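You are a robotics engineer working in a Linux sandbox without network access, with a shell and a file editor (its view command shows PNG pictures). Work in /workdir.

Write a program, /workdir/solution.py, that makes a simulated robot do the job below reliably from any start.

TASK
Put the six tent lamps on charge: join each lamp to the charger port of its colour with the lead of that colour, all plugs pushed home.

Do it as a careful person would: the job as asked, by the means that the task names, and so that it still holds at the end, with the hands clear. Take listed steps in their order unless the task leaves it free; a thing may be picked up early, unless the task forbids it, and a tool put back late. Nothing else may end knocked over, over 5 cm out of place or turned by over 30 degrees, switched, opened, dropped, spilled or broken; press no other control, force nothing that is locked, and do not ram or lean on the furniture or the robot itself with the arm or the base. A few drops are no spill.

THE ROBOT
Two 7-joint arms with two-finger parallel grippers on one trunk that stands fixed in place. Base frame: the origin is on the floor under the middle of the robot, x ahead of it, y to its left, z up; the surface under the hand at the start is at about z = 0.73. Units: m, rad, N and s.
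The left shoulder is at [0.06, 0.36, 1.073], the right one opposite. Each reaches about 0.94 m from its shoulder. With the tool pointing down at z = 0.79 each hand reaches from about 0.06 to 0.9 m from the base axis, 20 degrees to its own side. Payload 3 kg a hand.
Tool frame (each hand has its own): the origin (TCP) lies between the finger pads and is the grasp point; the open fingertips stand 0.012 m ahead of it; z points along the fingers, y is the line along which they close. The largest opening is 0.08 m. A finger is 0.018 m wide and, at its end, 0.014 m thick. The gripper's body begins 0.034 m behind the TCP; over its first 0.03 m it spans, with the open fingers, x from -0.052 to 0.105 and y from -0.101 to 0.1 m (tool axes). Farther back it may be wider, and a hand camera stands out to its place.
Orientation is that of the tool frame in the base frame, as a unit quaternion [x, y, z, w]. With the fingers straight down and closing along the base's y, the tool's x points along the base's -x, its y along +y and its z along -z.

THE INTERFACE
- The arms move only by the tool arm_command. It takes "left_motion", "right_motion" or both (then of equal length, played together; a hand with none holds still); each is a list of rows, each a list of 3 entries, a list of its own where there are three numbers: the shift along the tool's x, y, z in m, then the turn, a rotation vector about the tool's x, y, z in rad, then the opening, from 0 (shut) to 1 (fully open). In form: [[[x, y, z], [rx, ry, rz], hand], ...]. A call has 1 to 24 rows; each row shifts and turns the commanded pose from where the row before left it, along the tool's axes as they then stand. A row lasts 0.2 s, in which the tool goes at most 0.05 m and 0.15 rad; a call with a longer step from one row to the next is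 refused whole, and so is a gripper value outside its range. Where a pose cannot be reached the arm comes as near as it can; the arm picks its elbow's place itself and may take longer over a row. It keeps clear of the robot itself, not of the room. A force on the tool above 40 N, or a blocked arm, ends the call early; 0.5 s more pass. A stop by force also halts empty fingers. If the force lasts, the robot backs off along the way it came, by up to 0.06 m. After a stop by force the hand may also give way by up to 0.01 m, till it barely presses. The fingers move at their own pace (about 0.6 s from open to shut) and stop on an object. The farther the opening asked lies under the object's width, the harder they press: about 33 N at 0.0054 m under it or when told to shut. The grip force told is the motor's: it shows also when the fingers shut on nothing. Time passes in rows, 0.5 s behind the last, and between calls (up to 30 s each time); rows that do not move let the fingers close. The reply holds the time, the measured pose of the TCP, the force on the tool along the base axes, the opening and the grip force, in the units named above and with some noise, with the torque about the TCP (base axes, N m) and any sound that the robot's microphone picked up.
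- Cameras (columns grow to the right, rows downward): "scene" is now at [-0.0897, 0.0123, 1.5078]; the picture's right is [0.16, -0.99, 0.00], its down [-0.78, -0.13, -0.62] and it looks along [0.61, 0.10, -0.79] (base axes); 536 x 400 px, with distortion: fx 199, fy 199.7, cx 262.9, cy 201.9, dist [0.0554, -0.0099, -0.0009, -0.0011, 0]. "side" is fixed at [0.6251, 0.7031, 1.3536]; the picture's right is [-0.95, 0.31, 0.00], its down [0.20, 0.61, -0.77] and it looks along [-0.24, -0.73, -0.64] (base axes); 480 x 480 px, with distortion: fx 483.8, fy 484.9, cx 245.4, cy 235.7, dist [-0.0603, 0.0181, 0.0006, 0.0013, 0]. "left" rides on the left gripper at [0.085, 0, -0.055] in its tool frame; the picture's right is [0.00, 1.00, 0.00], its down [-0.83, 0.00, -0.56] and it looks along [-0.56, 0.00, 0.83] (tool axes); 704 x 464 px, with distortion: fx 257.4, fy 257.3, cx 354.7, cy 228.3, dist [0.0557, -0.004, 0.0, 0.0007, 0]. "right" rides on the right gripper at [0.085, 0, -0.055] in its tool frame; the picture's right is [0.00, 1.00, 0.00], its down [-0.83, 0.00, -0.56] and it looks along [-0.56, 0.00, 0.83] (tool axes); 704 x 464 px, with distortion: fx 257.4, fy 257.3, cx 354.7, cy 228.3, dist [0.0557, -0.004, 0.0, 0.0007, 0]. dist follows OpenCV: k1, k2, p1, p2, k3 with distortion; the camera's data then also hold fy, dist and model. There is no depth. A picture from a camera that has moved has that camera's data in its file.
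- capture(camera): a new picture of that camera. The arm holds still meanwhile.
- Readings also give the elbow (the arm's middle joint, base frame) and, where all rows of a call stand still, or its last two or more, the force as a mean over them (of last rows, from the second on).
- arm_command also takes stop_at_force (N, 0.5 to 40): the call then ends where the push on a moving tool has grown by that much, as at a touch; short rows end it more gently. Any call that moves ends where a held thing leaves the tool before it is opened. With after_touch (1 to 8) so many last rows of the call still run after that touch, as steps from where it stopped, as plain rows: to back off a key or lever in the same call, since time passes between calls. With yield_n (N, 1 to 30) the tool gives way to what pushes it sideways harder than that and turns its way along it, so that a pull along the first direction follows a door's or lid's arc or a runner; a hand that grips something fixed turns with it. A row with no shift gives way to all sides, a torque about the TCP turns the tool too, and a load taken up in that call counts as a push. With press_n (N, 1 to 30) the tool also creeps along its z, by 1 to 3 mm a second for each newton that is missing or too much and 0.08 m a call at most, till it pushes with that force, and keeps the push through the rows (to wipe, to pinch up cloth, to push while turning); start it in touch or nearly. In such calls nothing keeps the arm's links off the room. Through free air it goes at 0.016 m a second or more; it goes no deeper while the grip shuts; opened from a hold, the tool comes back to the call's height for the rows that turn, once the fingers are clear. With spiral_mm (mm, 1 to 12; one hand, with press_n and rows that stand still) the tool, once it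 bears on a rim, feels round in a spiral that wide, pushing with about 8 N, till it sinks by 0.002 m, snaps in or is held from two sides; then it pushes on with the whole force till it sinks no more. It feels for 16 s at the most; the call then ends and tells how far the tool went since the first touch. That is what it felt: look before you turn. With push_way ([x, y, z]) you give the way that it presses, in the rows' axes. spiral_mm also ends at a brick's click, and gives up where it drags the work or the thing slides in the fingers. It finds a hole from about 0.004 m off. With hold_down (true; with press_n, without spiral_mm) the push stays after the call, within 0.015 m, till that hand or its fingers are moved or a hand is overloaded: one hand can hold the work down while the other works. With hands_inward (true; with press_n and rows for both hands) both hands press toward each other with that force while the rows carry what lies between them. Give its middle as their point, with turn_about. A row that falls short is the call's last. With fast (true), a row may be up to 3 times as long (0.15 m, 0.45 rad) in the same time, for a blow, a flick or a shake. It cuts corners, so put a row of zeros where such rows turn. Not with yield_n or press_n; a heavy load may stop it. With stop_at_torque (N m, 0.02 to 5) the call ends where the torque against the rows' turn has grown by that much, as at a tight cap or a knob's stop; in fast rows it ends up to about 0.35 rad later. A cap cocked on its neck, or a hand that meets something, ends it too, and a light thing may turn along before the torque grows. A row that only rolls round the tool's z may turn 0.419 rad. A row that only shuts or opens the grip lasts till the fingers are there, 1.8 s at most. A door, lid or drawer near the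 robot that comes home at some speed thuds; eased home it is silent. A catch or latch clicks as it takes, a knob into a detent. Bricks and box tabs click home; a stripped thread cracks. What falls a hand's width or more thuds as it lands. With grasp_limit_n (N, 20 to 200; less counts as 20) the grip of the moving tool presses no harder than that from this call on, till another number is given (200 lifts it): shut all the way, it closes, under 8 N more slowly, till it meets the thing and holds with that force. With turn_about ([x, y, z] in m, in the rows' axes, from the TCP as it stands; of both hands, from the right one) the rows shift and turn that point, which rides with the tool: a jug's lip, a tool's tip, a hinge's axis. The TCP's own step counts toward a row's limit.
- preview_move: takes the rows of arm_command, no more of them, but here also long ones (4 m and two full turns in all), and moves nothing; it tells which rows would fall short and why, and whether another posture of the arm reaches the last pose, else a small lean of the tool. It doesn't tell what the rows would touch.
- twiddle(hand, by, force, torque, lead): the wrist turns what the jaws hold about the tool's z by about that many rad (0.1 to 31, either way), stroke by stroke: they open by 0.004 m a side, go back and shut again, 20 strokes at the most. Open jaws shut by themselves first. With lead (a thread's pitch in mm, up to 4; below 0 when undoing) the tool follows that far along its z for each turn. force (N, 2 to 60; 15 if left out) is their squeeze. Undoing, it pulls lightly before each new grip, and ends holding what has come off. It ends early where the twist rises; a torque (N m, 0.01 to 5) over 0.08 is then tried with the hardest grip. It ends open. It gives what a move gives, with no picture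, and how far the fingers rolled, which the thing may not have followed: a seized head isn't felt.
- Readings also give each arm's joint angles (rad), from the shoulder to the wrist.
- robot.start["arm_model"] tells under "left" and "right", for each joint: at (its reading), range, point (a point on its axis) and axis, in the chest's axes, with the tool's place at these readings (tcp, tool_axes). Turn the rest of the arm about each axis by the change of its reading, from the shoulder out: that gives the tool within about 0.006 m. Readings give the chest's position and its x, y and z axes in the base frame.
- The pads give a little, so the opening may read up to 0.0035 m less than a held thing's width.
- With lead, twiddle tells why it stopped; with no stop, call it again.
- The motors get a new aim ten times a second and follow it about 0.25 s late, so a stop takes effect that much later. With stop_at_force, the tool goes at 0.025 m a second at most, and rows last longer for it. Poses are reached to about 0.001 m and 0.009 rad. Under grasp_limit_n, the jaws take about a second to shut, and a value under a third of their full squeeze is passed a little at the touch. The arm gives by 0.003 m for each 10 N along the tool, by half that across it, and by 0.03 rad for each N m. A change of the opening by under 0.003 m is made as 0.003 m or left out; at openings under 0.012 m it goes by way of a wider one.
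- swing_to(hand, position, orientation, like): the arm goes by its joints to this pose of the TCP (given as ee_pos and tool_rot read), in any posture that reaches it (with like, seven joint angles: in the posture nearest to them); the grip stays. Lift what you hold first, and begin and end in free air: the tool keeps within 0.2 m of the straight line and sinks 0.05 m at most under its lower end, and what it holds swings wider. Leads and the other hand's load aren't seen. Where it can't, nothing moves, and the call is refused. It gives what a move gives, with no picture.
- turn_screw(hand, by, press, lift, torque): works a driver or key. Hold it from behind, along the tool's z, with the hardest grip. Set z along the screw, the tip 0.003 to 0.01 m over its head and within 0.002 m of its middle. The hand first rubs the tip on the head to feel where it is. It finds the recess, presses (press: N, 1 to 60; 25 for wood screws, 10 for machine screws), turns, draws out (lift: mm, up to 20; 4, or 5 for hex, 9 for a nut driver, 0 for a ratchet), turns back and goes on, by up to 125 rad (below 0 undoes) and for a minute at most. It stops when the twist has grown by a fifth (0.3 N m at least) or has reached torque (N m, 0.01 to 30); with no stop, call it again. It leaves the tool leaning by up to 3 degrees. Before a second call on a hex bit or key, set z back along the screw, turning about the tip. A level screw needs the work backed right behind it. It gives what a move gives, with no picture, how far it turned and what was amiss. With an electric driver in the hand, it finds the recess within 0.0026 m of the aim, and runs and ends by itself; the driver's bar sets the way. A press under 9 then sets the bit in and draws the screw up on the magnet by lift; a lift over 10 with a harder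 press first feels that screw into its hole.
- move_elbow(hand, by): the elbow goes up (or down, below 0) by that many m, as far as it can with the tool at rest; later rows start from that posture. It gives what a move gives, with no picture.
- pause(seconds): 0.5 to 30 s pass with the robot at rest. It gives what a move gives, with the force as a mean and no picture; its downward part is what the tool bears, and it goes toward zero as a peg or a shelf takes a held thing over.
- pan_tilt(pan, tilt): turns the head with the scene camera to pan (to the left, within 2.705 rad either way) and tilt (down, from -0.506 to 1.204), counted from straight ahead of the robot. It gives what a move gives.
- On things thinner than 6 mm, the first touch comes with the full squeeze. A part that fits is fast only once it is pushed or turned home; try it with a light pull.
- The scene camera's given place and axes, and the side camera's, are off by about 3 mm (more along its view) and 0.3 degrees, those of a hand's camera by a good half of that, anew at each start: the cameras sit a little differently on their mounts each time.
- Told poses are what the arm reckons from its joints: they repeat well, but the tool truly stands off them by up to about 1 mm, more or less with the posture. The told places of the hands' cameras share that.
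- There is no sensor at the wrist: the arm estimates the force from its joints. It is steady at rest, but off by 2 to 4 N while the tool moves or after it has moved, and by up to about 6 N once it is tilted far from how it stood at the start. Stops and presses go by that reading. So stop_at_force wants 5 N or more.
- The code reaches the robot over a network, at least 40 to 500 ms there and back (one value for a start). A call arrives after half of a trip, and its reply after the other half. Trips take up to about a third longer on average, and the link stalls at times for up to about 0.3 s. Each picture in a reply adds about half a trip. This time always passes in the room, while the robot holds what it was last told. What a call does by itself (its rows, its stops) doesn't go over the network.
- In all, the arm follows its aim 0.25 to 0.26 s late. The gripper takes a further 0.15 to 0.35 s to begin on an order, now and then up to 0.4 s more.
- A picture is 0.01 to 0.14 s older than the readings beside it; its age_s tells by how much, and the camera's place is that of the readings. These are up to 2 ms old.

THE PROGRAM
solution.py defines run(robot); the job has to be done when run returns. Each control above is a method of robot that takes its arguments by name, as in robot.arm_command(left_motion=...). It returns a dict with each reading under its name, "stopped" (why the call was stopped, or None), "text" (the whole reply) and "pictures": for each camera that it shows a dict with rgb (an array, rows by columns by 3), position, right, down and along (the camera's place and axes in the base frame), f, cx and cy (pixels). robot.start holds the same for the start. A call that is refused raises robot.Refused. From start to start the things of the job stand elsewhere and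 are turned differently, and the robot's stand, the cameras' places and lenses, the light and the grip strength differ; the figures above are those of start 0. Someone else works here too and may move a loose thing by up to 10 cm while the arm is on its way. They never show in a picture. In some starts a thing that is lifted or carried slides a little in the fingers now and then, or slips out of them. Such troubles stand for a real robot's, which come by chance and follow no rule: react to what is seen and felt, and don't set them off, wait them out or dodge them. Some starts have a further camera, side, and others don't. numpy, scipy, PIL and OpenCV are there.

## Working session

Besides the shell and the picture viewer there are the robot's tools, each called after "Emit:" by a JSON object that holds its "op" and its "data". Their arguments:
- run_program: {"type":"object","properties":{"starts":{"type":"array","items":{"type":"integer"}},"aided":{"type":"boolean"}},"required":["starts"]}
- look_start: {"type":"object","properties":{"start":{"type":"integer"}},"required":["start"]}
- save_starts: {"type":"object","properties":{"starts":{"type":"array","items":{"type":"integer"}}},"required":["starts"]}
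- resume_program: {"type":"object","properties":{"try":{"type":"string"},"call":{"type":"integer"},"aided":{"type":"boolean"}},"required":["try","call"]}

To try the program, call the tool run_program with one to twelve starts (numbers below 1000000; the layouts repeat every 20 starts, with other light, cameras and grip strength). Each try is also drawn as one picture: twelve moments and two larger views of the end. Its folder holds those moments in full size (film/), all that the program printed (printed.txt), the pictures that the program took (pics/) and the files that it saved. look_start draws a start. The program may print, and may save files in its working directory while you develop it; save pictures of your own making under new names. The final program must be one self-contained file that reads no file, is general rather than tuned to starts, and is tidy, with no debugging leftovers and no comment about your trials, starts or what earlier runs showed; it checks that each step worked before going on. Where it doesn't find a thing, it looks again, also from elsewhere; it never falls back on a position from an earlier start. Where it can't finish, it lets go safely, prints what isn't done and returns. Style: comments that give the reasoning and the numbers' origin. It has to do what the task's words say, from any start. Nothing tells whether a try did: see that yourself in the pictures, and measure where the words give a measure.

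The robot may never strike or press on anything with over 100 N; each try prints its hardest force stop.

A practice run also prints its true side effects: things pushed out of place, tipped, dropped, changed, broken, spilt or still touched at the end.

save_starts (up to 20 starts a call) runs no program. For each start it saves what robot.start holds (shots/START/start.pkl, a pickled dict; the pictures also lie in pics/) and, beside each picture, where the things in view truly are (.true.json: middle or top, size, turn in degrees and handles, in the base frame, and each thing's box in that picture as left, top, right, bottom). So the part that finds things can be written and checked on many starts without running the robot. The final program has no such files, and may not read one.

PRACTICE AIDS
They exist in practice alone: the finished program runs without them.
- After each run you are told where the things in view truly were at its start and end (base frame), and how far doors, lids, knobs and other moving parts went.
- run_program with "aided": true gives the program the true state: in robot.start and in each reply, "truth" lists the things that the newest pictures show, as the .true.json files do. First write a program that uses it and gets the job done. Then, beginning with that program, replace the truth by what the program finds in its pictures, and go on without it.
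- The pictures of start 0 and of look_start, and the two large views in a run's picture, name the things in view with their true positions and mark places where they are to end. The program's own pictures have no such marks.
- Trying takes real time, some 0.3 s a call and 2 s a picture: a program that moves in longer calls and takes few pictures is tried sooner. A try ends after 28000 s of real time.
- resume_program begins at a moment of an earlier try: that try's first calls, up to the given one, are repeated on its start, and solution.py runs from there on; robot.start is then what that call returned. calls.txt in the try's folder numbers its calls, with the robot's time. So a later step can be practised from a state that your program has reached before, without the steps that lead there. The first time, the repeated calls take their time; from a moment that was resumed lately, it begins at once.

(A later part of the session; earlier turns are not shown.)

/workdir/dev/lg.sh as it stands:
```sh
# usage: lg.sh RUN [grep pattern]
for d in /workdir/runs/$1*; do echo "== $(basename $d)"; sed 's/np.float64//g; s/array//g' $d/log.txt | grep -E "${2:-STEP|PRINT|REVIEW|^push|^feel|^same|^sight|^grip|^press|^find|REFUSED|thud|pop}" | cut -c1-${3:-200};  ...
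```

View /workdir/dev/a1.png

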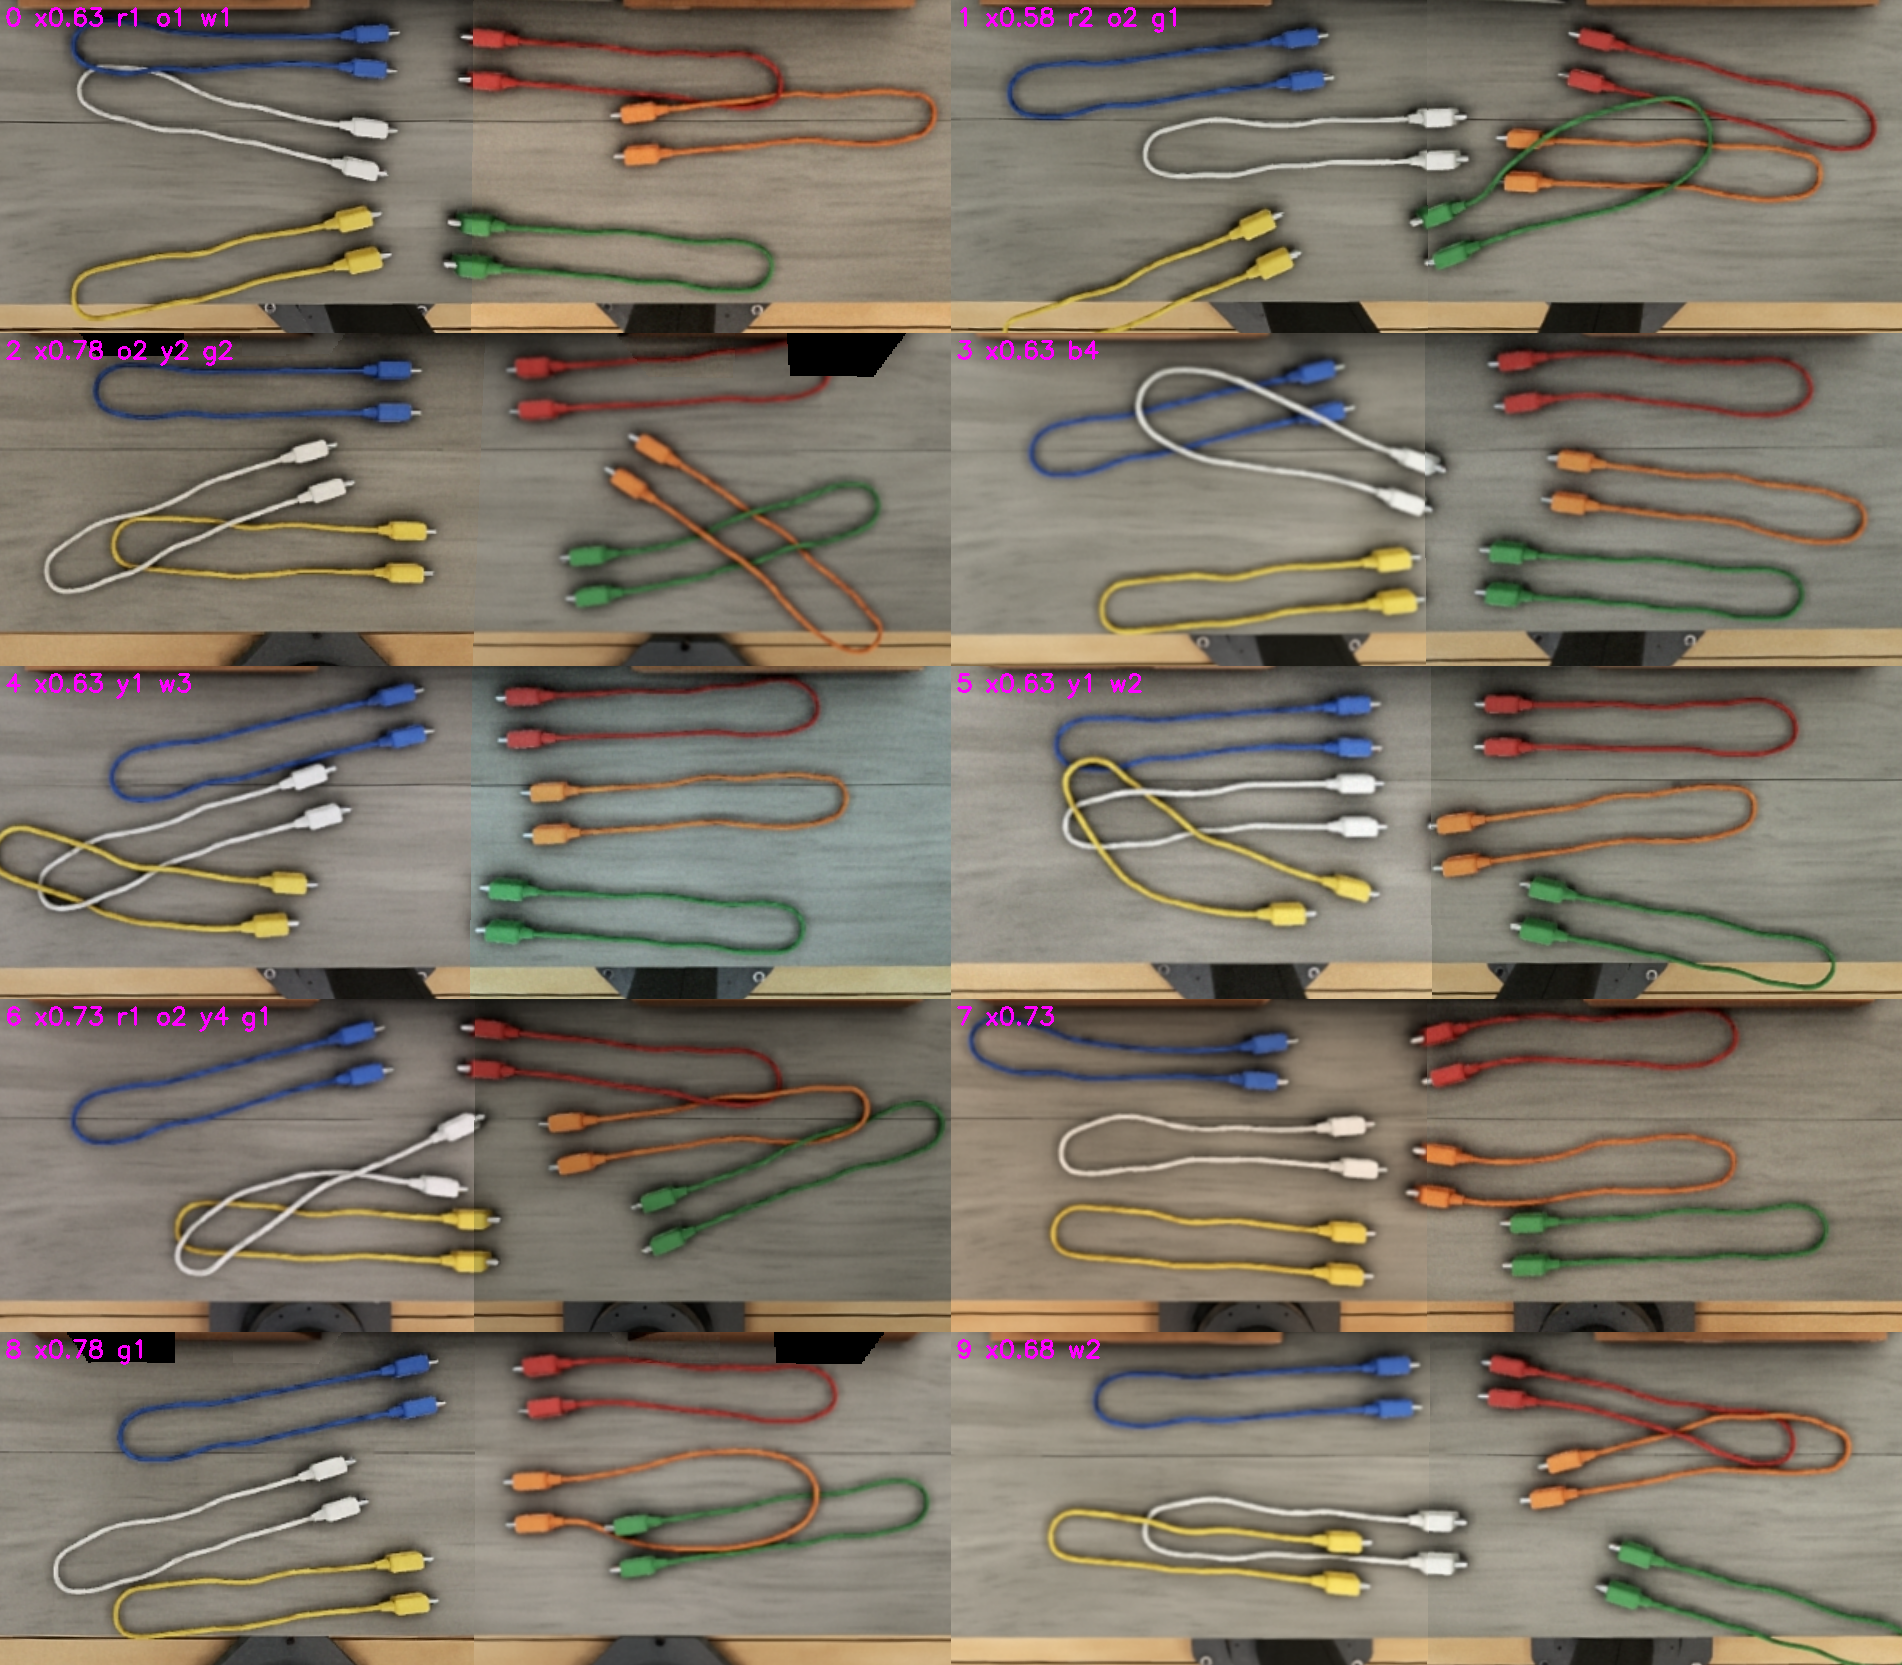

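View /workdir/dev/a.png

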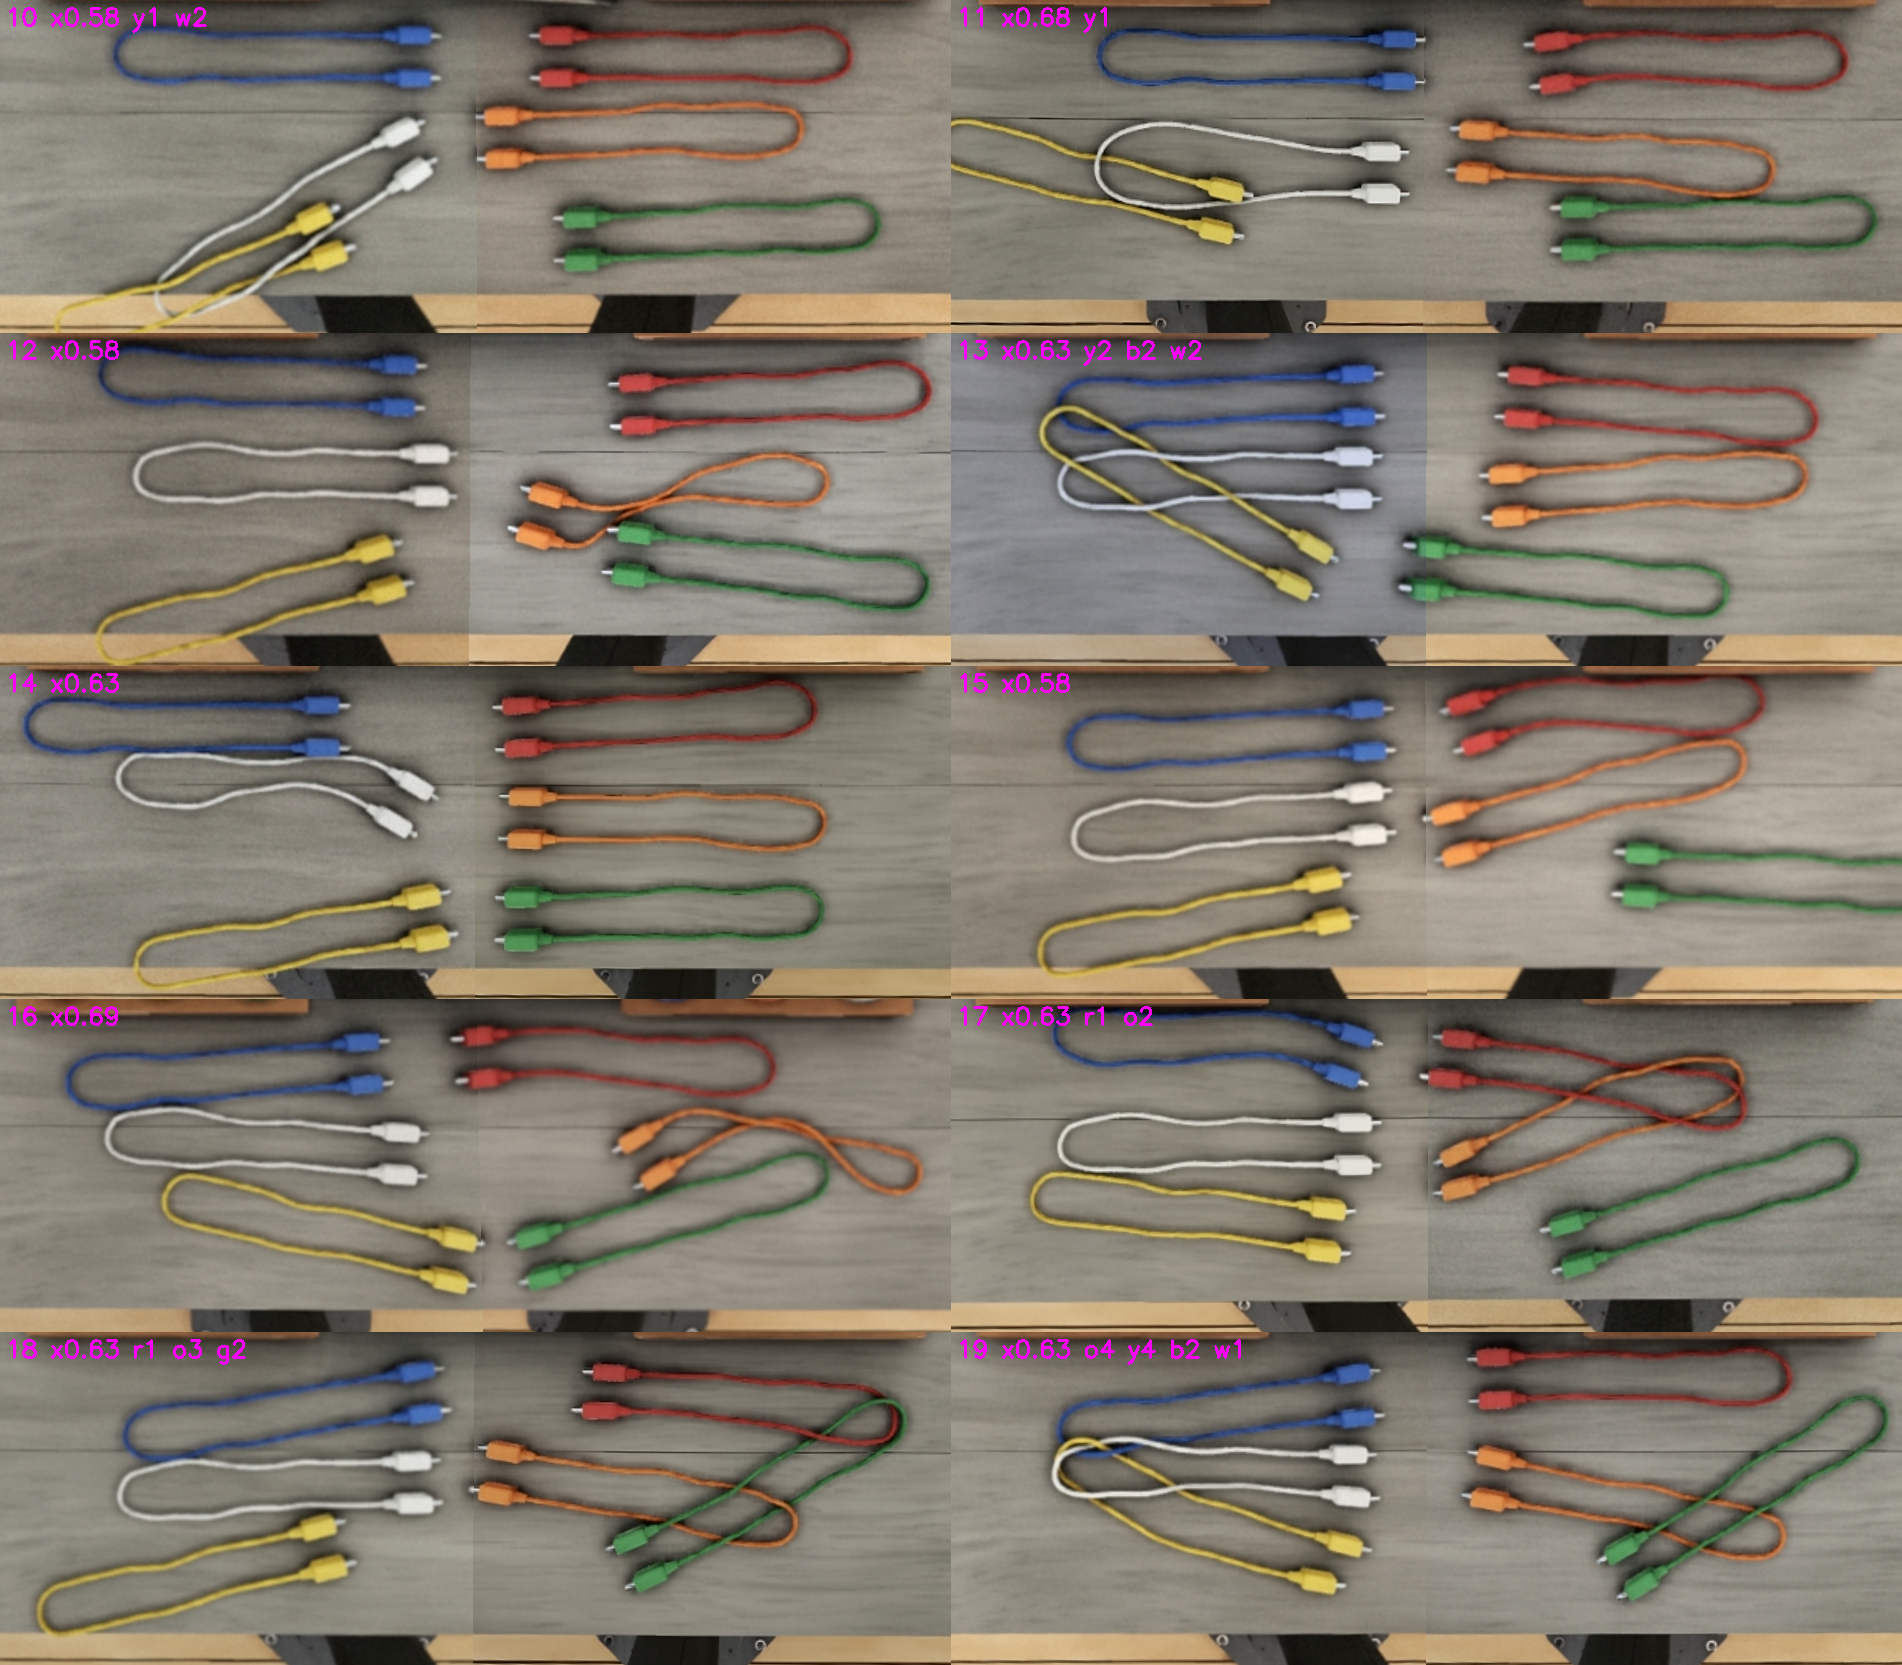

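```bash
cd /workdir; sed 's/np.float64//g; s/array//g' runs/022_start37/log.txt | sed -n '/call 186/,/call 243/p' | grep -v "swing_to\|look\| r \[" | cut -c1-120; sed 's/np.float64//g; s/array//g' runs/022_start47/log.txt | grep -B7 "wrong width" | cut -c1-120; cd dev; python3 ba.py 2 0.62 022_start37:186,202,213,224,243+; cp a.png a1.png; ls ../runs/022_start47/v00[4-9]* | xargs -n1 basename | tr '\n' ' '; grep -c "same_plug" ../runs/02[12]*/log.txt | awk -F: '{s+=$2} END{print s}'; grep -h -A3 "same_plug NONE" ../runs/02[12]*/log.txt | grep -c "same_plug NONE"
```

```text
STEP move_lead left ('port', 'blue') cost 3.34 at [0.556 0.441] buried 0 lean 0 call 186
   #187 t=302/695 l [0.5600 0.4421 0.8138 | 7 -21 0] e[ 0.3  1.1 -0.1] F[0.7, 1.1, 1.3] w0.0281 q[-0.2  0.4  0.1  2.6  0
   #189 t=303/698 l [0.5542 0.4425 0.7573 | 7 -21 -0] e[-0.1 -0.  -0.2] F[-1.3, 1.2, -0.5] w0.0281 q[-0.3  0.6  0.1  2.5
   #190 t=305/701 l [0.5581 0.4440 0.7442 | 7 -21 0] e[0.1 1.  0.3] F[0.5, 0.9, 3.3] w0.0281 q[-0.3  0.6  0.1  2.5  0.2 
   #191 t=306/703 l [0.5577 0.4437 0.7441 | 7 -21 0] e[-0.3  0.7  0.2] F[0.2, -0.6, 3.7] w0.0012 q[-0.3  0.6  0.1  2.5  
   #192 t=307/706 l [0.5577 0.4430 0.8635 | 7 -21 0] e[-0.3  0.  -0.4] F[-1.3, 1.1, -0.2] w0.0012 q[-0.2  0.2  0.1  2.6 
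   #193 t=312/716 l [0.4556 0.3101 1.0498 | 7 0 0] e[ 0.6  0.1 -0.9] F[-1.5, 1.3, 0.9] w0.0008 q[ 0.1 -0.4  0.   2.6  0.
PRINT blue lead: the lead slipped out
   #194 t=313/719 l [0.4556 0.3102 1.0498 | 7 0 0] e[ 0.6  0.2 -0.9] F[-1.6, 1.3, 1.3] w0.0277 q[ 0.1 -0.4  0.   2.6  0.
   #197 t=319/723 l [0.6594 0.3307 0.9858 | 0 14 -0] e[ 0.2  0.7 -0.3] F[0.4, 0.4, 1.0] w0.0199 q[0.  0.4 0.  1.7 0.  1.
   #200 t=321/727 l [0.6130 0.3510 0.9783 | 0 32 -0] e[ 0.1  1.  -0. ] F[1.1, -0.2, 3.9] w0.0199 q[-0.   0.5  0.   1.6  
STEP move_lead left ('port', 'blue') cost 2.3 at [0.546 0.539] buried 0 lean 0 call 202
   #203 t=329/739 l [0.5473 0.5334 0.8132 | -79 -12 -0] e[0.1 0.3 0.1] F[-0.5, 1.7, 1.0] w0.0277 q[-0.3  0.4 -0.   2.3  
PRINT blue lead: the cable is not where it was
   #205 t=330/742 l [0.5471 0.5329 1.0101 | -79 -12 -0] e[-0.1 -0.2  0.1] F[-0.2, 0.3, 0.5] w0.0277 q[-0.3  0.  -0.1  2.
   #208 t=338/749 l [0.6588 0.3299 0.9861 | 0 14 -0] e[-0.4 -0.1  0. ] F[-1.1, -1.3, 0.9] w0.0199 q[ 0.   0.4  0.1  1.7 
   #211 t=340/753 l [0.6131 0.3497 0.9791 | 0 32 -0] e[ 0.2 -0.3  0.8] F[1.9, 0.3, 1.5] w0.0199 q[-0.   0.5  0.   1.6 -0
STEP move_lead left ('port', 'blue') cost 2.84 at [0.536 0.522] buried 0 lean 0 call 213
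   #214 t=348/764 l [0.5385 0.5169 0.8132 | -71 -12 0] e[-0.   0.4  0.1] F[-3.6, 1.8, 0.9] w0.0277 q[-0.3  0.4 -0.   2.4
PRINT blue lead: the cable is not where it was
   #216 t=350/769 l [0.5391 0.5166 1.0089 | -71 -12 0] e[ 0.6  0.1 -1.1] F[-1.1, 1.9, 1.3] w0.0277 q[-0.3 -0.  -0.1  2.3
   #219 t=359/776 l [0.6583 0.3306 0.9872 | 0 14 0] e[-0.9  0.6  1.1] F[1.2, 0.9, 0.5] w0.0199 q[-0.   0.4  0.1  1.7 -0.
   #222 t=361/781 l [0.6125 0.3495 0.9783 | 0 32 -0] e[-0.4 -0.5 -0. ] F[0.7, -0.8, 4.2] w0.0199 q[-0.   0.5  0.   1.6 -
STEP move_lead left ('port', 'blue') cost 3.37 at [0.535 0.478] buried 0 lean 0 call 224
   #225 t=369/791 l [0.5374 0.4752 0.8144 | -54 -21 -0] e[-0.2  0.6  0.5] F[0.3, 0.8, 2.4] w0.0277 q[-0.2  0.3 -0.   2.4
   #227 t=370/795 l [0.5394 0.4777 0.7579 | -54 -21 -0] e[0.1 0.9 0.4] F[0.3, -0.9, 2.0] w0.0277 q[-0.3  0.5  0.1  2.3  
   #228 t=372/800 l [0.5413 0.4742 0.7440 | -54 -21 -0] e[-0.2  0.4  0.1] F[-2.4, 0.7, 1.2] w0.0277 q[-0.3  0.5  0.1  2.
   #229 t=374/803 l [0.5412 0.4743 0.7440 | -54 -21 -0] e[-0.3  0.5  0.1] F[-2.4, 1.0, 0.6] w0.0012 q[-0.3  0.5  0.1  2.
   #230 t=376/809 l [0.5425 0.4737 0.8639 | -54 -21 -0] e[ 1.  -0.1 -0. ] F[0.4, 1.1, 0.0] w0.0012 q[-0.2  0.2 -0.   2.4
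   #231 t=380/818 l [0.4556 0.3505 1.1150 | -54 -0 -0] e[ 0.6  0.5 -0.9] F[0.6, 0.2, 0.6] w0.0012 q[-0.1 -0.5  0.1  2.5 
   #232 t=383/824 l [0.4554 0.3504 1.0553 | -54 -0 -0] e[ 0.4  0.4 -0.6] F[-0.8, -1.2, 1.2] w0.0012 q[-0.1 -0.5  0.1  2.
   #233 t=386/832 l [0.4571 0.5570 0.7599 | -54 -0 -0] e[ 2.1 -0.2 -0.1] F[0.2, 0.5, 0.1] w0.0008 q[-0.4  0.4 -0.   2.5 
PRINT blue lead: the lead slipped out
   #234 t=387/833 l [0.4568 0.5572 0.7597 | -54 0 0] e[ 1.8  0.  -0.3] F[-0.6, 0.6, -0.4] w0.0281 q[-0.4  0.4 -0.   2.5 
   #235 t=389/836 l [0.4562 0.5570 1.0091 | -54 0 -0] e[ 1.2 -0.2 -0.9] F[0.0, 0.5, 0.4] w0.0281 q[-0.4 -0.2 -0.1  2.5 -
   #238 t=397/856 l [0.6603 0.3301 0.9856 | 0 14 0] e[ 1.1  0.1 -0.5] F[-1.3, 0.4, -1.3] w0.0199 q[-0.   0.4  0.1  1.7 -
   #241 t=399/866 l [0.6143 0.3503 0.9787 | 0 32 -0] e[1.4 0.3 0.4] F[0.0, -0.3, 3.2] w0.0199 q[-0.   0.5  0.   1.6 -0. 
STEP move_lead right ('port', 'red') cost 4.53 at [ 0.523 -0.099] buried 1 lean 0 call 243
   #64 t=114/250 r [0.7175 -0.2400 0.8484 | -0 -56 -0] e[-1.2 -0.  11.1] F[-3.1, 0.3, 27.6] w0.0123 q[-0.9  1.1  1.1  2.
   #65 t=115/252 r [0.7176 -0.2399 0.8474 | 0 -56 -0] e[-1.1  0.1 13.1] F[-3.0, 1.3, 33.2] w0.0123 q[-0.9  1.1  1.1  2. 
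   #66 t=116/254 r [0.7172 -0.2398 0.8477 | 0 -56 -0] e[-0.4  0.1  0.3] F[1.3, 2.3, 3.5] w0.0123 q[-0.9  1.1  1.1  2.1 -
push False depth 3.6
   #67 t=117/257 r [0.7172 -0.2401 0.8468 | 0 -56 -0] e[-0.4 -0.2 -0.6] F[0.0, 2.3, 1.2] w0.022 q[-0.9  1.1  1.1  2.1 -2
   #68 t=118/258 r [0.7195 -0.2402 0.8480 | 0 -45 0] e[-0.4 -0.2  0. ] F[-1.0, 2.1, 0.8] w0.022 q[-0.9  1.1  1.1  2.  -2
   #69 t=120/260 r [0.7195 -0.2401 0.8481 | 0 -45 0] e[-0.4 -0.1  0.1] F[-1.0, 2.1, 0.9] w0.0 q[-0.9  1.1  1.1  2.  -2.3
PRINT orange lead: the jaws closed on the wrong width
--
   look right 111
same_plug [ 1.7 -1.6] 1 q0.83
   #112 t=199/412 r [0.5309 -0.2353 0.7577 | 104 45 -0] e[-0.  -0.4  0.4] F[0.4, 2.8, 0.6] w0.0192 q[ 0.3  0.6  0.2  2.2
   #113 t=201/418 r [0.5327 -0.2410 0.7477 | 104 45 -0] e[-0.   1.   1.7] F[-0.5, 3.5, 7.0] w0.0192 q[ 0.3  0.6  0.2  2.
   look right 114
same_plug [ 0.5 -0.5] 1 q0.91
   #115 t=203/424 r [0.5323 -0.2412 0.7476 | 104 45 0] e[-0.4  0.8  1.6] F[-1.9, 2.9, 8.2] w0.0157 q[ 0.3  0.6  0.2  2.2
PRINT orange lead: the jaws closed on the wrong width
v0043.pkl v0044.pkl v0046.pkl v0049.pkl v0058.pkl v0075.pkl v0076.pkl v0078.pkl v0079.pkl v0093.pkl 460
18
```

View /workdir/dev/a1.png

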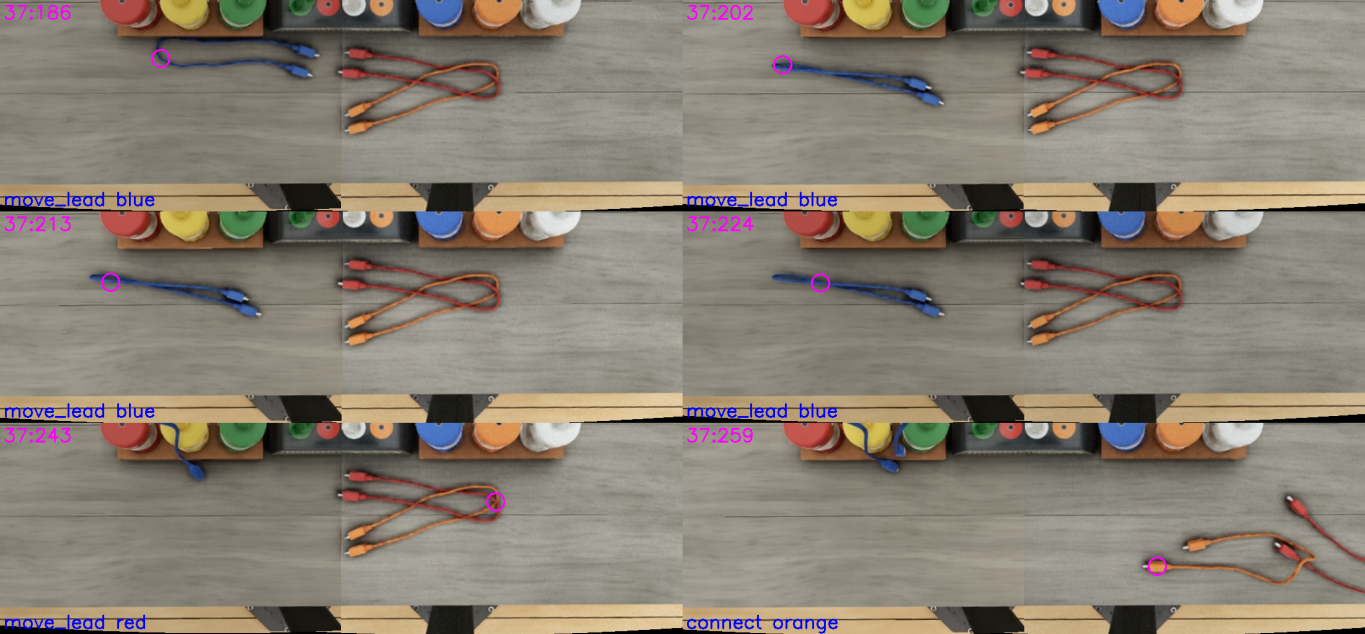

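```bash
cd /workdir/dev; python3 vs.py 3 0.8 022_start37:226,239,242,245,258; ls ../runs/022_start37/v02[5-9]* ../runs/022_start37/v03* ../runs/022_start37/v04*| xargs -n1 basename | tr '\n' ' '; bash lg.sh 022_start37 "STEP|thud" 100 | tail -12; cat ../src/b_view.py; sed -n 1,45p ../src/c_holes.py; cat debug.py
```

```text
5
v0258.pkl v0259.pkl v0261.pkl v0264.pkl v0275.pkl v0291.pkl v0292.pkl v0294.pkl v0301.pkl v0302.pkl v0304.pkl v0305.pkl v0319.pkl v0327.pkl v0342.pkl v0343.pkl v0345.pkl v0348.pkl v0354.pkl v0369.pkl v0370.pkl v0372.pkl v0375.pkl v0386.pkl v0395.pkl v0410.pkl v0411.pkl v0413.pkl v0416.pkl v0422.pkl v0437.pkl v0438.pkl v0440.pkl v0443.pkl v0454.pkl v0470.pkl v0471.pkl v0473.pkl v0476.pkl v0482.pkl v0496.pkl v0497.pkl STEP move_lead left ('port', 'blue') cost 2.84 at [0.536 0.522] buried 0 lean 0 call 213
STEP move_lead left ('port', 'blue') cost 3.37 at [0.535 0.478] buried 0 lean 0 call 224
STEP move_lead right ('port', 'red') cost 4.53 at [ 0.523 -0.099] buried 1 lean 0 call 243
STEP connect right ('port', 'orange') cost 0.51 at [ 0.419 -0.065] buried 0 lean 45 call 259
STEP connect left ('lamp', 'orange') cost 0.3 at [ 0.436 -0.071] buried - lean 35 call 292
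STEP lay_again left ('port', 'orange') cost 4.5 at [0.63 0.06] buried 0 lean 0 call 305
STEP connect left ('lamp', 'orange') cost 0.09 at [0.416 0.2  ] buried - lean 45 call 343
STEP connect left ('port', 'blue') cost 0.53 at [ 0.46  -0.001] buried 0 lean 45 call 370
STEP connect left ('lamp', 'blue') cost 0.27 at [0.416 0.293] buried - lean 35 call 411
STEP connect right ('port', 'red') cost 1.79 at [ 0.442 -0.276] buried 0 lean 45 call 438
STEP connect left ('lamp', 'red') cost 0.06 at [0.431 0.053] buried - lean 45 call 471
STEP none 12


# ---------------------------------------------------------------------------------- pictures

COLOURS = ('red', 'orange', 'yellow', 'green', 'blue', 'white')
CAMERA = np.array([0.085, 0.0, -0.055])      # the hand camera's place in the tool frame


def box_corners(xs, ys, zs):
    return np.array(list(itertools.product(xs, ys, zs)), float)


class Plan:
    """A square grid on a level plane; rows run along x and columns along y."""

    def __init__(self, low, high, cell=0.001):
        self.low, self.cell = np.array(low[:2], float), cell
        self.shape = tuple(np.ceil((np.array(high[:2]) - self.low) / cell).astype(int) + 1)

    def points(self, z):
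        x, y = np.indices(self.shape) * self.cell
        return np.stack([x + self.low[0], y + self.low[1], np.full(self.shape, z)], -1)

    def place(self, index):
        return self.low + np.asarray(index) * self.cell

    def index(self, points):
        return (np.asarray(points)[..., :2] - self.low) / self.cell

    def sample(self, layer, points, order=1, outside=0.0):
        return ndimage.map_coordinates(layer, np.moveaxis(self.index(points), -1, 0),
                                       order=order, cval=outside)


class View:
    """A picture of a hand camera with its geometry."""

    def __init__(self, picture, hand, tool, tool_axes, opening):
        self.hand, self.tool, self.tool_axes, self.opening = hand, tool, tool_axes, opening
        self.rgb = np.asarray(picture['rgb'], np.float32)
        self.focal = np.array([picture['f'], picture.get('fy', picture['f'])])
        self.centre = np.array([picture['cx'], picture['cy']])
        self.dist = np.array(picture.get('dist', np.zeros(5)), float)
        self.told = (np.array(picture['position'], float),
                     np.array([picture['right'], picture['down'], picture['along']], float))
        self.remount(np.zeros(6))
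        self.clear = np.ones(self.rgb.shape[:2], np.uint8)
        self.clear[-36:] = 0                      # the edge of the palm
        for side in (1, -1):
            # A finger with 3 mm to spare: the pad, and the root that widens toward the palm.
            inner = opening / 2 - 0.003
            self.hide(tool + np.r_[
                box_corners((-0.012, 0.012), (side * inner, side * (inner + 0.02)), (0.015,)),
                box_corners((-0.014, 0.016), (side * inner, side * (inner + 0.035)), (-0.04,))
            ] @ tool_axes.T)

    def remount(self, error):
        """Correct the told pose by the mount's error (a shift and a turn in camera axes)."""
        position, rows = self.told
        self.position = position + error[:3] @ rows
        self.rows = turned(error[3:]) @ rows

    def project(self, points):
        local = (np.asarray(points) - self.position) @ self.rows.T
        depth = np.maximum(local[..., 2], 1e-4)
        x, y = np.clip(local[..., 0] / depth, -2.5, 2.5), np.clip(local[..., 1] / depth, -2.5, 2.5)
        k1, k2, p1, p2, k3 = self.dist
        r2 = x * x + y * y
        held = np.minimum(r2, 3.0)                # the polynomial is valid inside the picture only
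        gain = 1 + held * (k1 + held * (k2 + held * k3))
        return np.stack([x * gain + 2 * p1 * x * y + p2 * (r2 + 2 * x * x),
                         y * gain + p1 * (r2 + 2 * y * y) + 2 * p2 * x * y], -1) * self.focal + self.centre

    def on_plane(self, pixel, z):
        matrix = np.array([[self.focal[0], 0, self.centre[0]], [0, self.focal[1], self.centre[1]], [0, 0, 1]])
        flat = cv2.undistortPoints(np.array(pixel, float).reshape(1, 1, 2), matrix, self.dist)
        ray = np.append(flat.ravel(), 1) @ self.rows
        return self.position + ray * (z - self.position[2]) / ray[2]

    def hide(self, corners, mask=None):
        """Blank out the convex body with these corners."""
        ahead = corners[(corners - self.position) @ self.rows[2] > 0.005]
        if len(ahead) >= 3:
            outline = cv2.convexHull(self.project(ahead).round().astype(np.int32))
            cv2.fillConvexPoly(self.clear if mask is None else mask, outline, 0)

    def warp(self, points, mask=None):
        """The colours seen at a 2-D array of points, and which of these points are in sight."""
        pixels = self.project(points).astype(np.float32)
        return (cv2.remap(self.rgb, pixels, None, cv2.INTER_LINEAR, borderMode=cv2.BORDER_REPLICATE),
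                cv2.remap(self.clear if mask is None else mask, pixels, None, cv2.INTER_NEAREST) > 0)


# ----------------------------------------------------------------------------------- colours

# Hue (degrees) and chroma of the five paints, relative to the grey of the table.
PAINT = {'red': (0, 0.85), 'orange': (31, 1.0), 'yellow': (55, 0.88), 'green': (137, 0.6), 'blue': (222, 1.05)}


def ramp(value, low, high):
    return np.clip((value - low) / (high - low), 0.0, 1.0)


def table_grey(view):
    """The table is most of what is pale below the horizon; its colour is the white balance."""
    rows, columns = np.indices(view.clear.shape)[:, ::4, ::4]
    rays = np.dstack([(np.dstack([columns, rows]) - view.centre) / view.focal, np.ones(rows.shape)]) @ view.rows
    pixels = view.rgb[::4, ::4][(view.clear[::4, ::4] > 0) & (rays[..., 2] < -0.25)]
    high, low = pixels.max(1), pixels.min(1)
    pale = pixels[(high - low < 0.33 * high) & (high > 60)]
    return np.median(pale if len(pale) > 200 else pixels, axis=0).astype(np.float32)


def paint_layers(rgb, grey, light=1.0):
    """How much each pixel (0 to 1) shows each colour; light is the table's local brightness."""
    relative = (rgb / grey).astype(np.float32)
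    hue, saturation, value = np.moveaxis(cv2.cvtColor(relative, cv2.COLOR_RGB2HSV), -1, 0)
    away = np.array([np.abs((hue - own + 180) % 360 - 180) for own, _ in PAINT.values()])
    nearest = np.where(away.min(0) < 40, away.argmin(0), -1)
    chroma = saturation * value / light
    layers = {name: (nearest == i) * ramp(chroma / full, 0.17, 0.5) * ramp(saturation, 0.15, 0.25)
              for i, (name, (_, full)) in enumerate(PAINT.items())}
    # White is about 1.5 times as bright as the table, unless the sensor clips before that.
    top = np.minimum(1.5, 252 / (grey.max() * light))
    layers['white'] = (ramp(relative.min(-1) / light, 1 + 0.2 * (top - 1), 1 + 0.7 * (top - 1))
                       * (1 - ramp(saturation, 0.17, 0.25)))
    return {name: layer.astype(np.float32) for name, layer in layers.items()}


# ------------------------------------------------------------------------------------- holes

# Height of the face round a hole, and radius of its painted disc.
FACE = {'port': TABLE + 0.069, 'lamp': TABLE + 0.094}
DISC = {'port': 0.0145, 'lamp': 0.026}




# ==== development logging (not part of the final program)
import builtins, pickle, time as _time
np.set_printoptions(precision=4, suppress=True, linewidth=200)
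_T0 = _time.time()
def log(*a):
    with open('log.txt', 'a') as f: builtins.print(*a, file=f)
def deg(p): return f'[{p[0]:.4f} {p[1]:.4f} {p[2]:.4f} | {p[3]/DEG:.0f} {p[4]/DEG:.0f} {p[5]/DEG:.0f}]'
_play = Rig.play
_calls = [0]; _robot = []; _job = []
SNAPS = False
def _extra(r): return [l[:330] for l in r['text'].split('\n') if not l.startswith(('time', 'left_', 'right_', 'chest', 'head', 'left joints', 'right joints', 'stops'))]
class Spy:
    def __init__(s, r): s._r = r; s.start = r.start; s.Refused = r.Refused; _robot.append(s)
    def __getattr__(s, n):
        def f(**k):
            _calls[0] += 1
            try: r = getattr(s._r, n)(**k)
            except s.Refused as e:
                log('   REFUSED', n, e); raise
            if n in ('swing_to', 'move_elbow'):
                h = k['hand']; log(f"   #{_calls[0]} t={r['time']:.0f} {n} {h} el{np.round(r[h+'_elbow'],2)} q{np.round(r[h+'_joint angles'],1)}", _extra(r) or '')
            return r
        return f
def snap(name):
    if SNAPS and 'side' in _robot[0].start['pictures']:
        _robot[0].capture(camera='side'); log('   snap', name, _calls[0])
def _logged(self, tracks, **o):
    ok = _play(self, tracks, **o); r = self.reading
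    for h in tracks:
        log(f"   #{_calls[0]} t={r['time']:.0f}/{_time.time()-_T0:.0f} {h[0]} {deg(self.pose(h))} e{((self.pose(h)-tracks[h][-1])[:3]*1000).round(1)} F{r[h+'_ft_force']} w{self.width(h)} q{np.round(r[h+'_joint angles'],1)}", {k: v for k, v in o.items() if k != 'push_way'} or '', _extra(r) or '')
    return ok
Rig.play = _logged
_look = Rig.look
def _looked(self, hand):
    v = _look(self, hand); v.number = _calls[0]; log('   look', hand, _calls[0])
    pickle.dump(dict(v.__dict__, rgb=v.rgb.astype(np.uint8), clear=None, mount=self.mount[hand]), open(f'v{_calls[0]:04d}.pkl', 'wb'))
    return v
Rig.look = _looked
_next = Job.next_step
def _nexted(self, table):
    pickle.dump({k: v for k, v in self.__dict__.items() if k != 'rig'} | dict(mount=self.rig.mount, posture=self.rig.posture), open(f's{_calls[0]:04d}.pkl', 'wb'))
    o = _next(self, table)
    if o: log('STEP', o.step.__name__, o.hand, o.key, 'cost', round(float(o.cost), 2), 'at', o.at[:2].round(3), 'buried', getattr(o, 'buried', '-'), 'lean', round(getattr(o, 'lean', 0) / DEG), 'call', _calls[0])
    else: log('STEP none', len(self.filled))
    return o
Job.next_step = _nexted
def _wrap(name, show):
    f = getattr(Job, name)
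    def g(self, *a, **k):
        r = f(self, *a, **k); t = show(self, r, *a, **k)
        if t: log(name, t)
        return r
    setattr(Job, name, g)
_wrap('same_plug', lambda j, r, h, p: f'{((r.point - p.point)[:2] * 1000).round(1)} {wrapped(r.yaw - p.yaw) / DEG:.0f} q{r.quality:.2f}' if r else 'NONE')
_wrap('feel_for_hole', lambda j, r, h, k: f'{k} face {(r - upright(j.hold, j.holes[k])[2]) * 1000:.1f} peck {((j.rig.aim[h] - upright(j.hold, j.holes[k]))[:2] * 1000).round()} sank {(r - j.rig.pose(h)[2]) * 1000:.1f}' + (j.__dict__.update(_face=r) or ''))
_wrap('push', lambda j, r, h, rest: f'{r} depth {(getattr(j, "_face", 0) - j.rig.pose(h)[2]) * 1000:.1f}')
_wrap('grip_standing', lambda j, r, h, k, d: f'{k}')
_wrap('press_again', lambda j, r, o, t: f'{o.key}')
_wrap('find_row', lambda j, r: f'{j.middle} {len(j.holes)} mounts {[(m * 1000).round(1) for m in j.rig.mount.values()]}')
_sight = Job.sight_hole
def _sighted(self, hand, key):
    before, n = self.holes[key].copy(), _calls[0]; r = _sight(self, hand, key)
    log('sight_hole', key, r, ((self.holes[key] - before) * 1000).round(1), 'calls', _calls[0] - n); return r
Job.sight_hole = _sighted
_review = Job.review_holes
def _reviewed(self, views):
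    h, f = dict(self.holes), set(self.filled); _review(self, views)
    for k in h:
        if np.any(h[k] != self.holes[k]): log('REVIEW moved', k, ((self.holes[k] - h[k]) * 1000).round(1))
    if f != self.filled: log('REVIEW open', f - self.filled)
Job.review_holes = _reviewed
MAX_SETBACKS = 99
class _Abort(Exception): pass
_withdraw = Job.withdraw
def _withdrawn(self, *a):
    _withdraw(self, *a)
    if len(self.failures) >= MAX_SETBACKS or any('thud' in s for s in self.rig.sounds) and MAX_SETBACKS < 99:
        self.look_down(); raise _Abort
Job.withdraw = _withdrawn
def print(*a): builtins.print(*a); log('PRINT', *a)
_run = run
def run(robot):
    try: _run(Spy(robot))
    except _Abort: print('aborted')
```

View /workdir/dev/a.png

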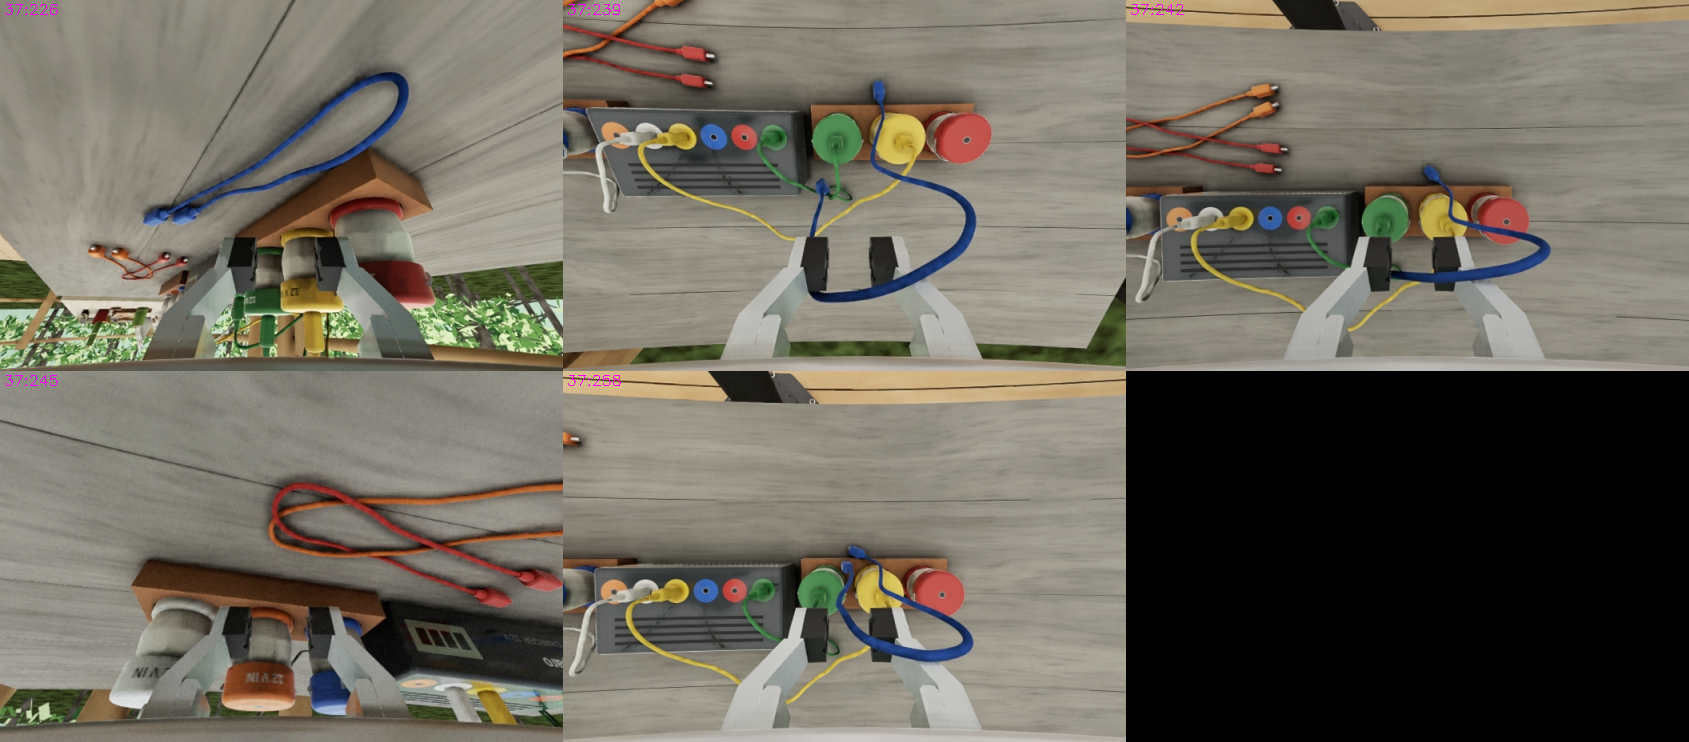

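```bash
cd /workdir; for f in runs/01[5-9]*/log.txt runs/02*/log.txt; do grep -E "^feel_for|^push|wrong width|^STEP" $f | grep -B1 -A2 "push False" | cut -c1-72 | tr '\n' '|' | sed "s/^/$(basename $(dirname $f)) /; s/feel_for_hole//g; s/|--|/\n   /g"; [ -n "$(grep 'push False' $f)" ] && echo; done; echo; grep -h -B1 "wrong width" runs/02*/log.txt | grep -o " w0[.0-9]*" | sort | uniq -c | tr '\n' ' '; echo; for f in runs/02[12]*/log.txt; do awk '/^STEP/{n=0} /^same_plug/{n++; if($2=="NONE") print FILENAME, n}' $f; done | awk '{print $2}' | sort | uniq -c; grep -h "^feel_for" runs/02*/log.txt | awk '{print int($NF*2)/2}' | sort -n | uniq -c | tr '\n' ' '
```

```text
020_start0  ('port', 'orange') face 1.7 peck [-3.  0.] sank 2.3|push False depth 3.7|push False depth 5.8|push True depth 8.4|STEP lay_again left ('port', 'orange') cost 4.5 at [0.63  0.004] buried |
020_start2  ('port', 'red') face 2.7 peck [0. 0.] sank 2.9|push False depth 5.7|push True depth 12.0|STEP lay_again left ('port', 'red') cost 4.67 at [0.776 0.095] buried 0 | ('port', 'red') face -0.5 peck [0. 0.] sank 2.6|push False depth 8.0|push False depth 5.5|push True depth 5.3|STEP lay_again left ('port', 'red') cost 6.17 at [0.776 0.095] buried 0 |
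020_start3  ('lamp', 'green') face 0.7 peck [3. 0.] sank 1.9|push False depth 5.3|push True depth 9.7|STEP connect right ('port', 'orange') cost 0.88 at [ 0.458 -0.065] burie|
021_start24  ('port', 'white') face -3.8 peck [0. 0.] sank 2.7|push False depth 7.4|push True depth 4.1|STEP connect right ('lamp', 'white') cost 0.45 at [ 0.434 -0.092] buried|
021_start27  ('port', 'blue') face 0.9 peck [0. 0.] sank 2.6|push False depth 3.8|push True depth 11.9|STEP connect right ('lamp', 'blue') cost 0.83 at [0.528 0.143] buried - |
021_start29  ('port', 'green') face 1.9 peck [3. 0.] sank 2.7|push False depth 4.4|push True depth 11.6|STEP connect left ('lamp', 'green') cost 0.57 at [ 0.495 -0.005] buried |
021_start31  ('port', 'white') face -3.2 peck [0. 0.] sank 2.5|push False depth 6.7|push True depth 5.5|STEP connect right ('lamp', 'white') cost 1.2 at [0.518 0.053] buried - 
    ('port', 'red') face 0.4 peck [0. 0.] sank 2.6|push False depth 3.8|push False depth 9.1|push True depth 6.6|STEP connect left ('lamp', 'red') cost 0.91 at [ 0.5   -0.134] buried - |
022_start32  ('port', 'green') face 4.1 peck [3. 0.] sank 2.8|push False depth 4.9|push True depth 14.7|STEP connect left ('lamp', 'green') cost 0.34 at [ 0.38  -0.072] buried 
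    ('port', 'blue') face 0.4 peck [0. 0.] sank 2.5|push False depth 4.1|push True depth 11.6|STEP connect left ('lamp', 'blue') cost 0.26 at [0.343 0.134] buried - l|
022_start33  ('lamp', 'yellow') face 0.1 peck [0. 0.] sank 2.5|push False depth 4.4|push True depth 10.5|STEP connect left ('port', 'white') cost 0.52 at [0.495 0.182] buried 0 
    ('port', 'blue') face 1.7 peck [0. 0.] sank 2.8|push False depth 4.4|push True depth 12.3|STEP connect left ('lamp', 'blue') cost 0.17 at [0.406 0.249] buried - l|
022_start34  ('port', 'white') face 1.1 peck [0. 0.] sank 2.6|push False depth 5.2|push True depth 13.2|STEP connect left ('lamp', 'white') cost 1.06 at [0.429 0.273] buried - |
022_start42  ('port', 'green') face 13.0 peck [-3.  0.] sank 2.2|push False depth 3.2|PRINT green lead: the jaws closed on the wrong width|
022_start47  ('lamp', 'orange') face -1.9 peck [0. 0.] sank 2.4|push False depth 3.6|PRINT orange lead: the jaws closed on the wrong width|STEP lay_again right ('port', 'orange') cost 4.5 at [ 0.73 -0.09] buried
    ('lamp', 'orange') face 0.2 peck [0. 0.] sank 2.4|push False depth 5.6|push True depth 11.0|STEP connect right ('port', 'green') cost 1.12 at [ 0.483 -0.083] buried
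    ('port', 'blue') face 2.0 peck [0. 0.] sank 2.8|push False depth 3.9|push True depth 11.6|STEP connect right ('lamp', 'blue') cost 0.91 at [0.513 0.173] buried - |
022_start48  ('port', 'red') face 0.3 peck [0. 0.] sank 2.4|push False depth 5.8|push True depth 9.4|STEP lay_again left ('port', 'red') cost 4.79 at [0.78  0.054] buried 0 |

      2  w0.0       1  w0.0157       1  w0.0161       1  w0.0163       2  w0.017 
      2 1
     16 2
      2 1.5      45 2     192 2.5      40 3      13 3.5 
```

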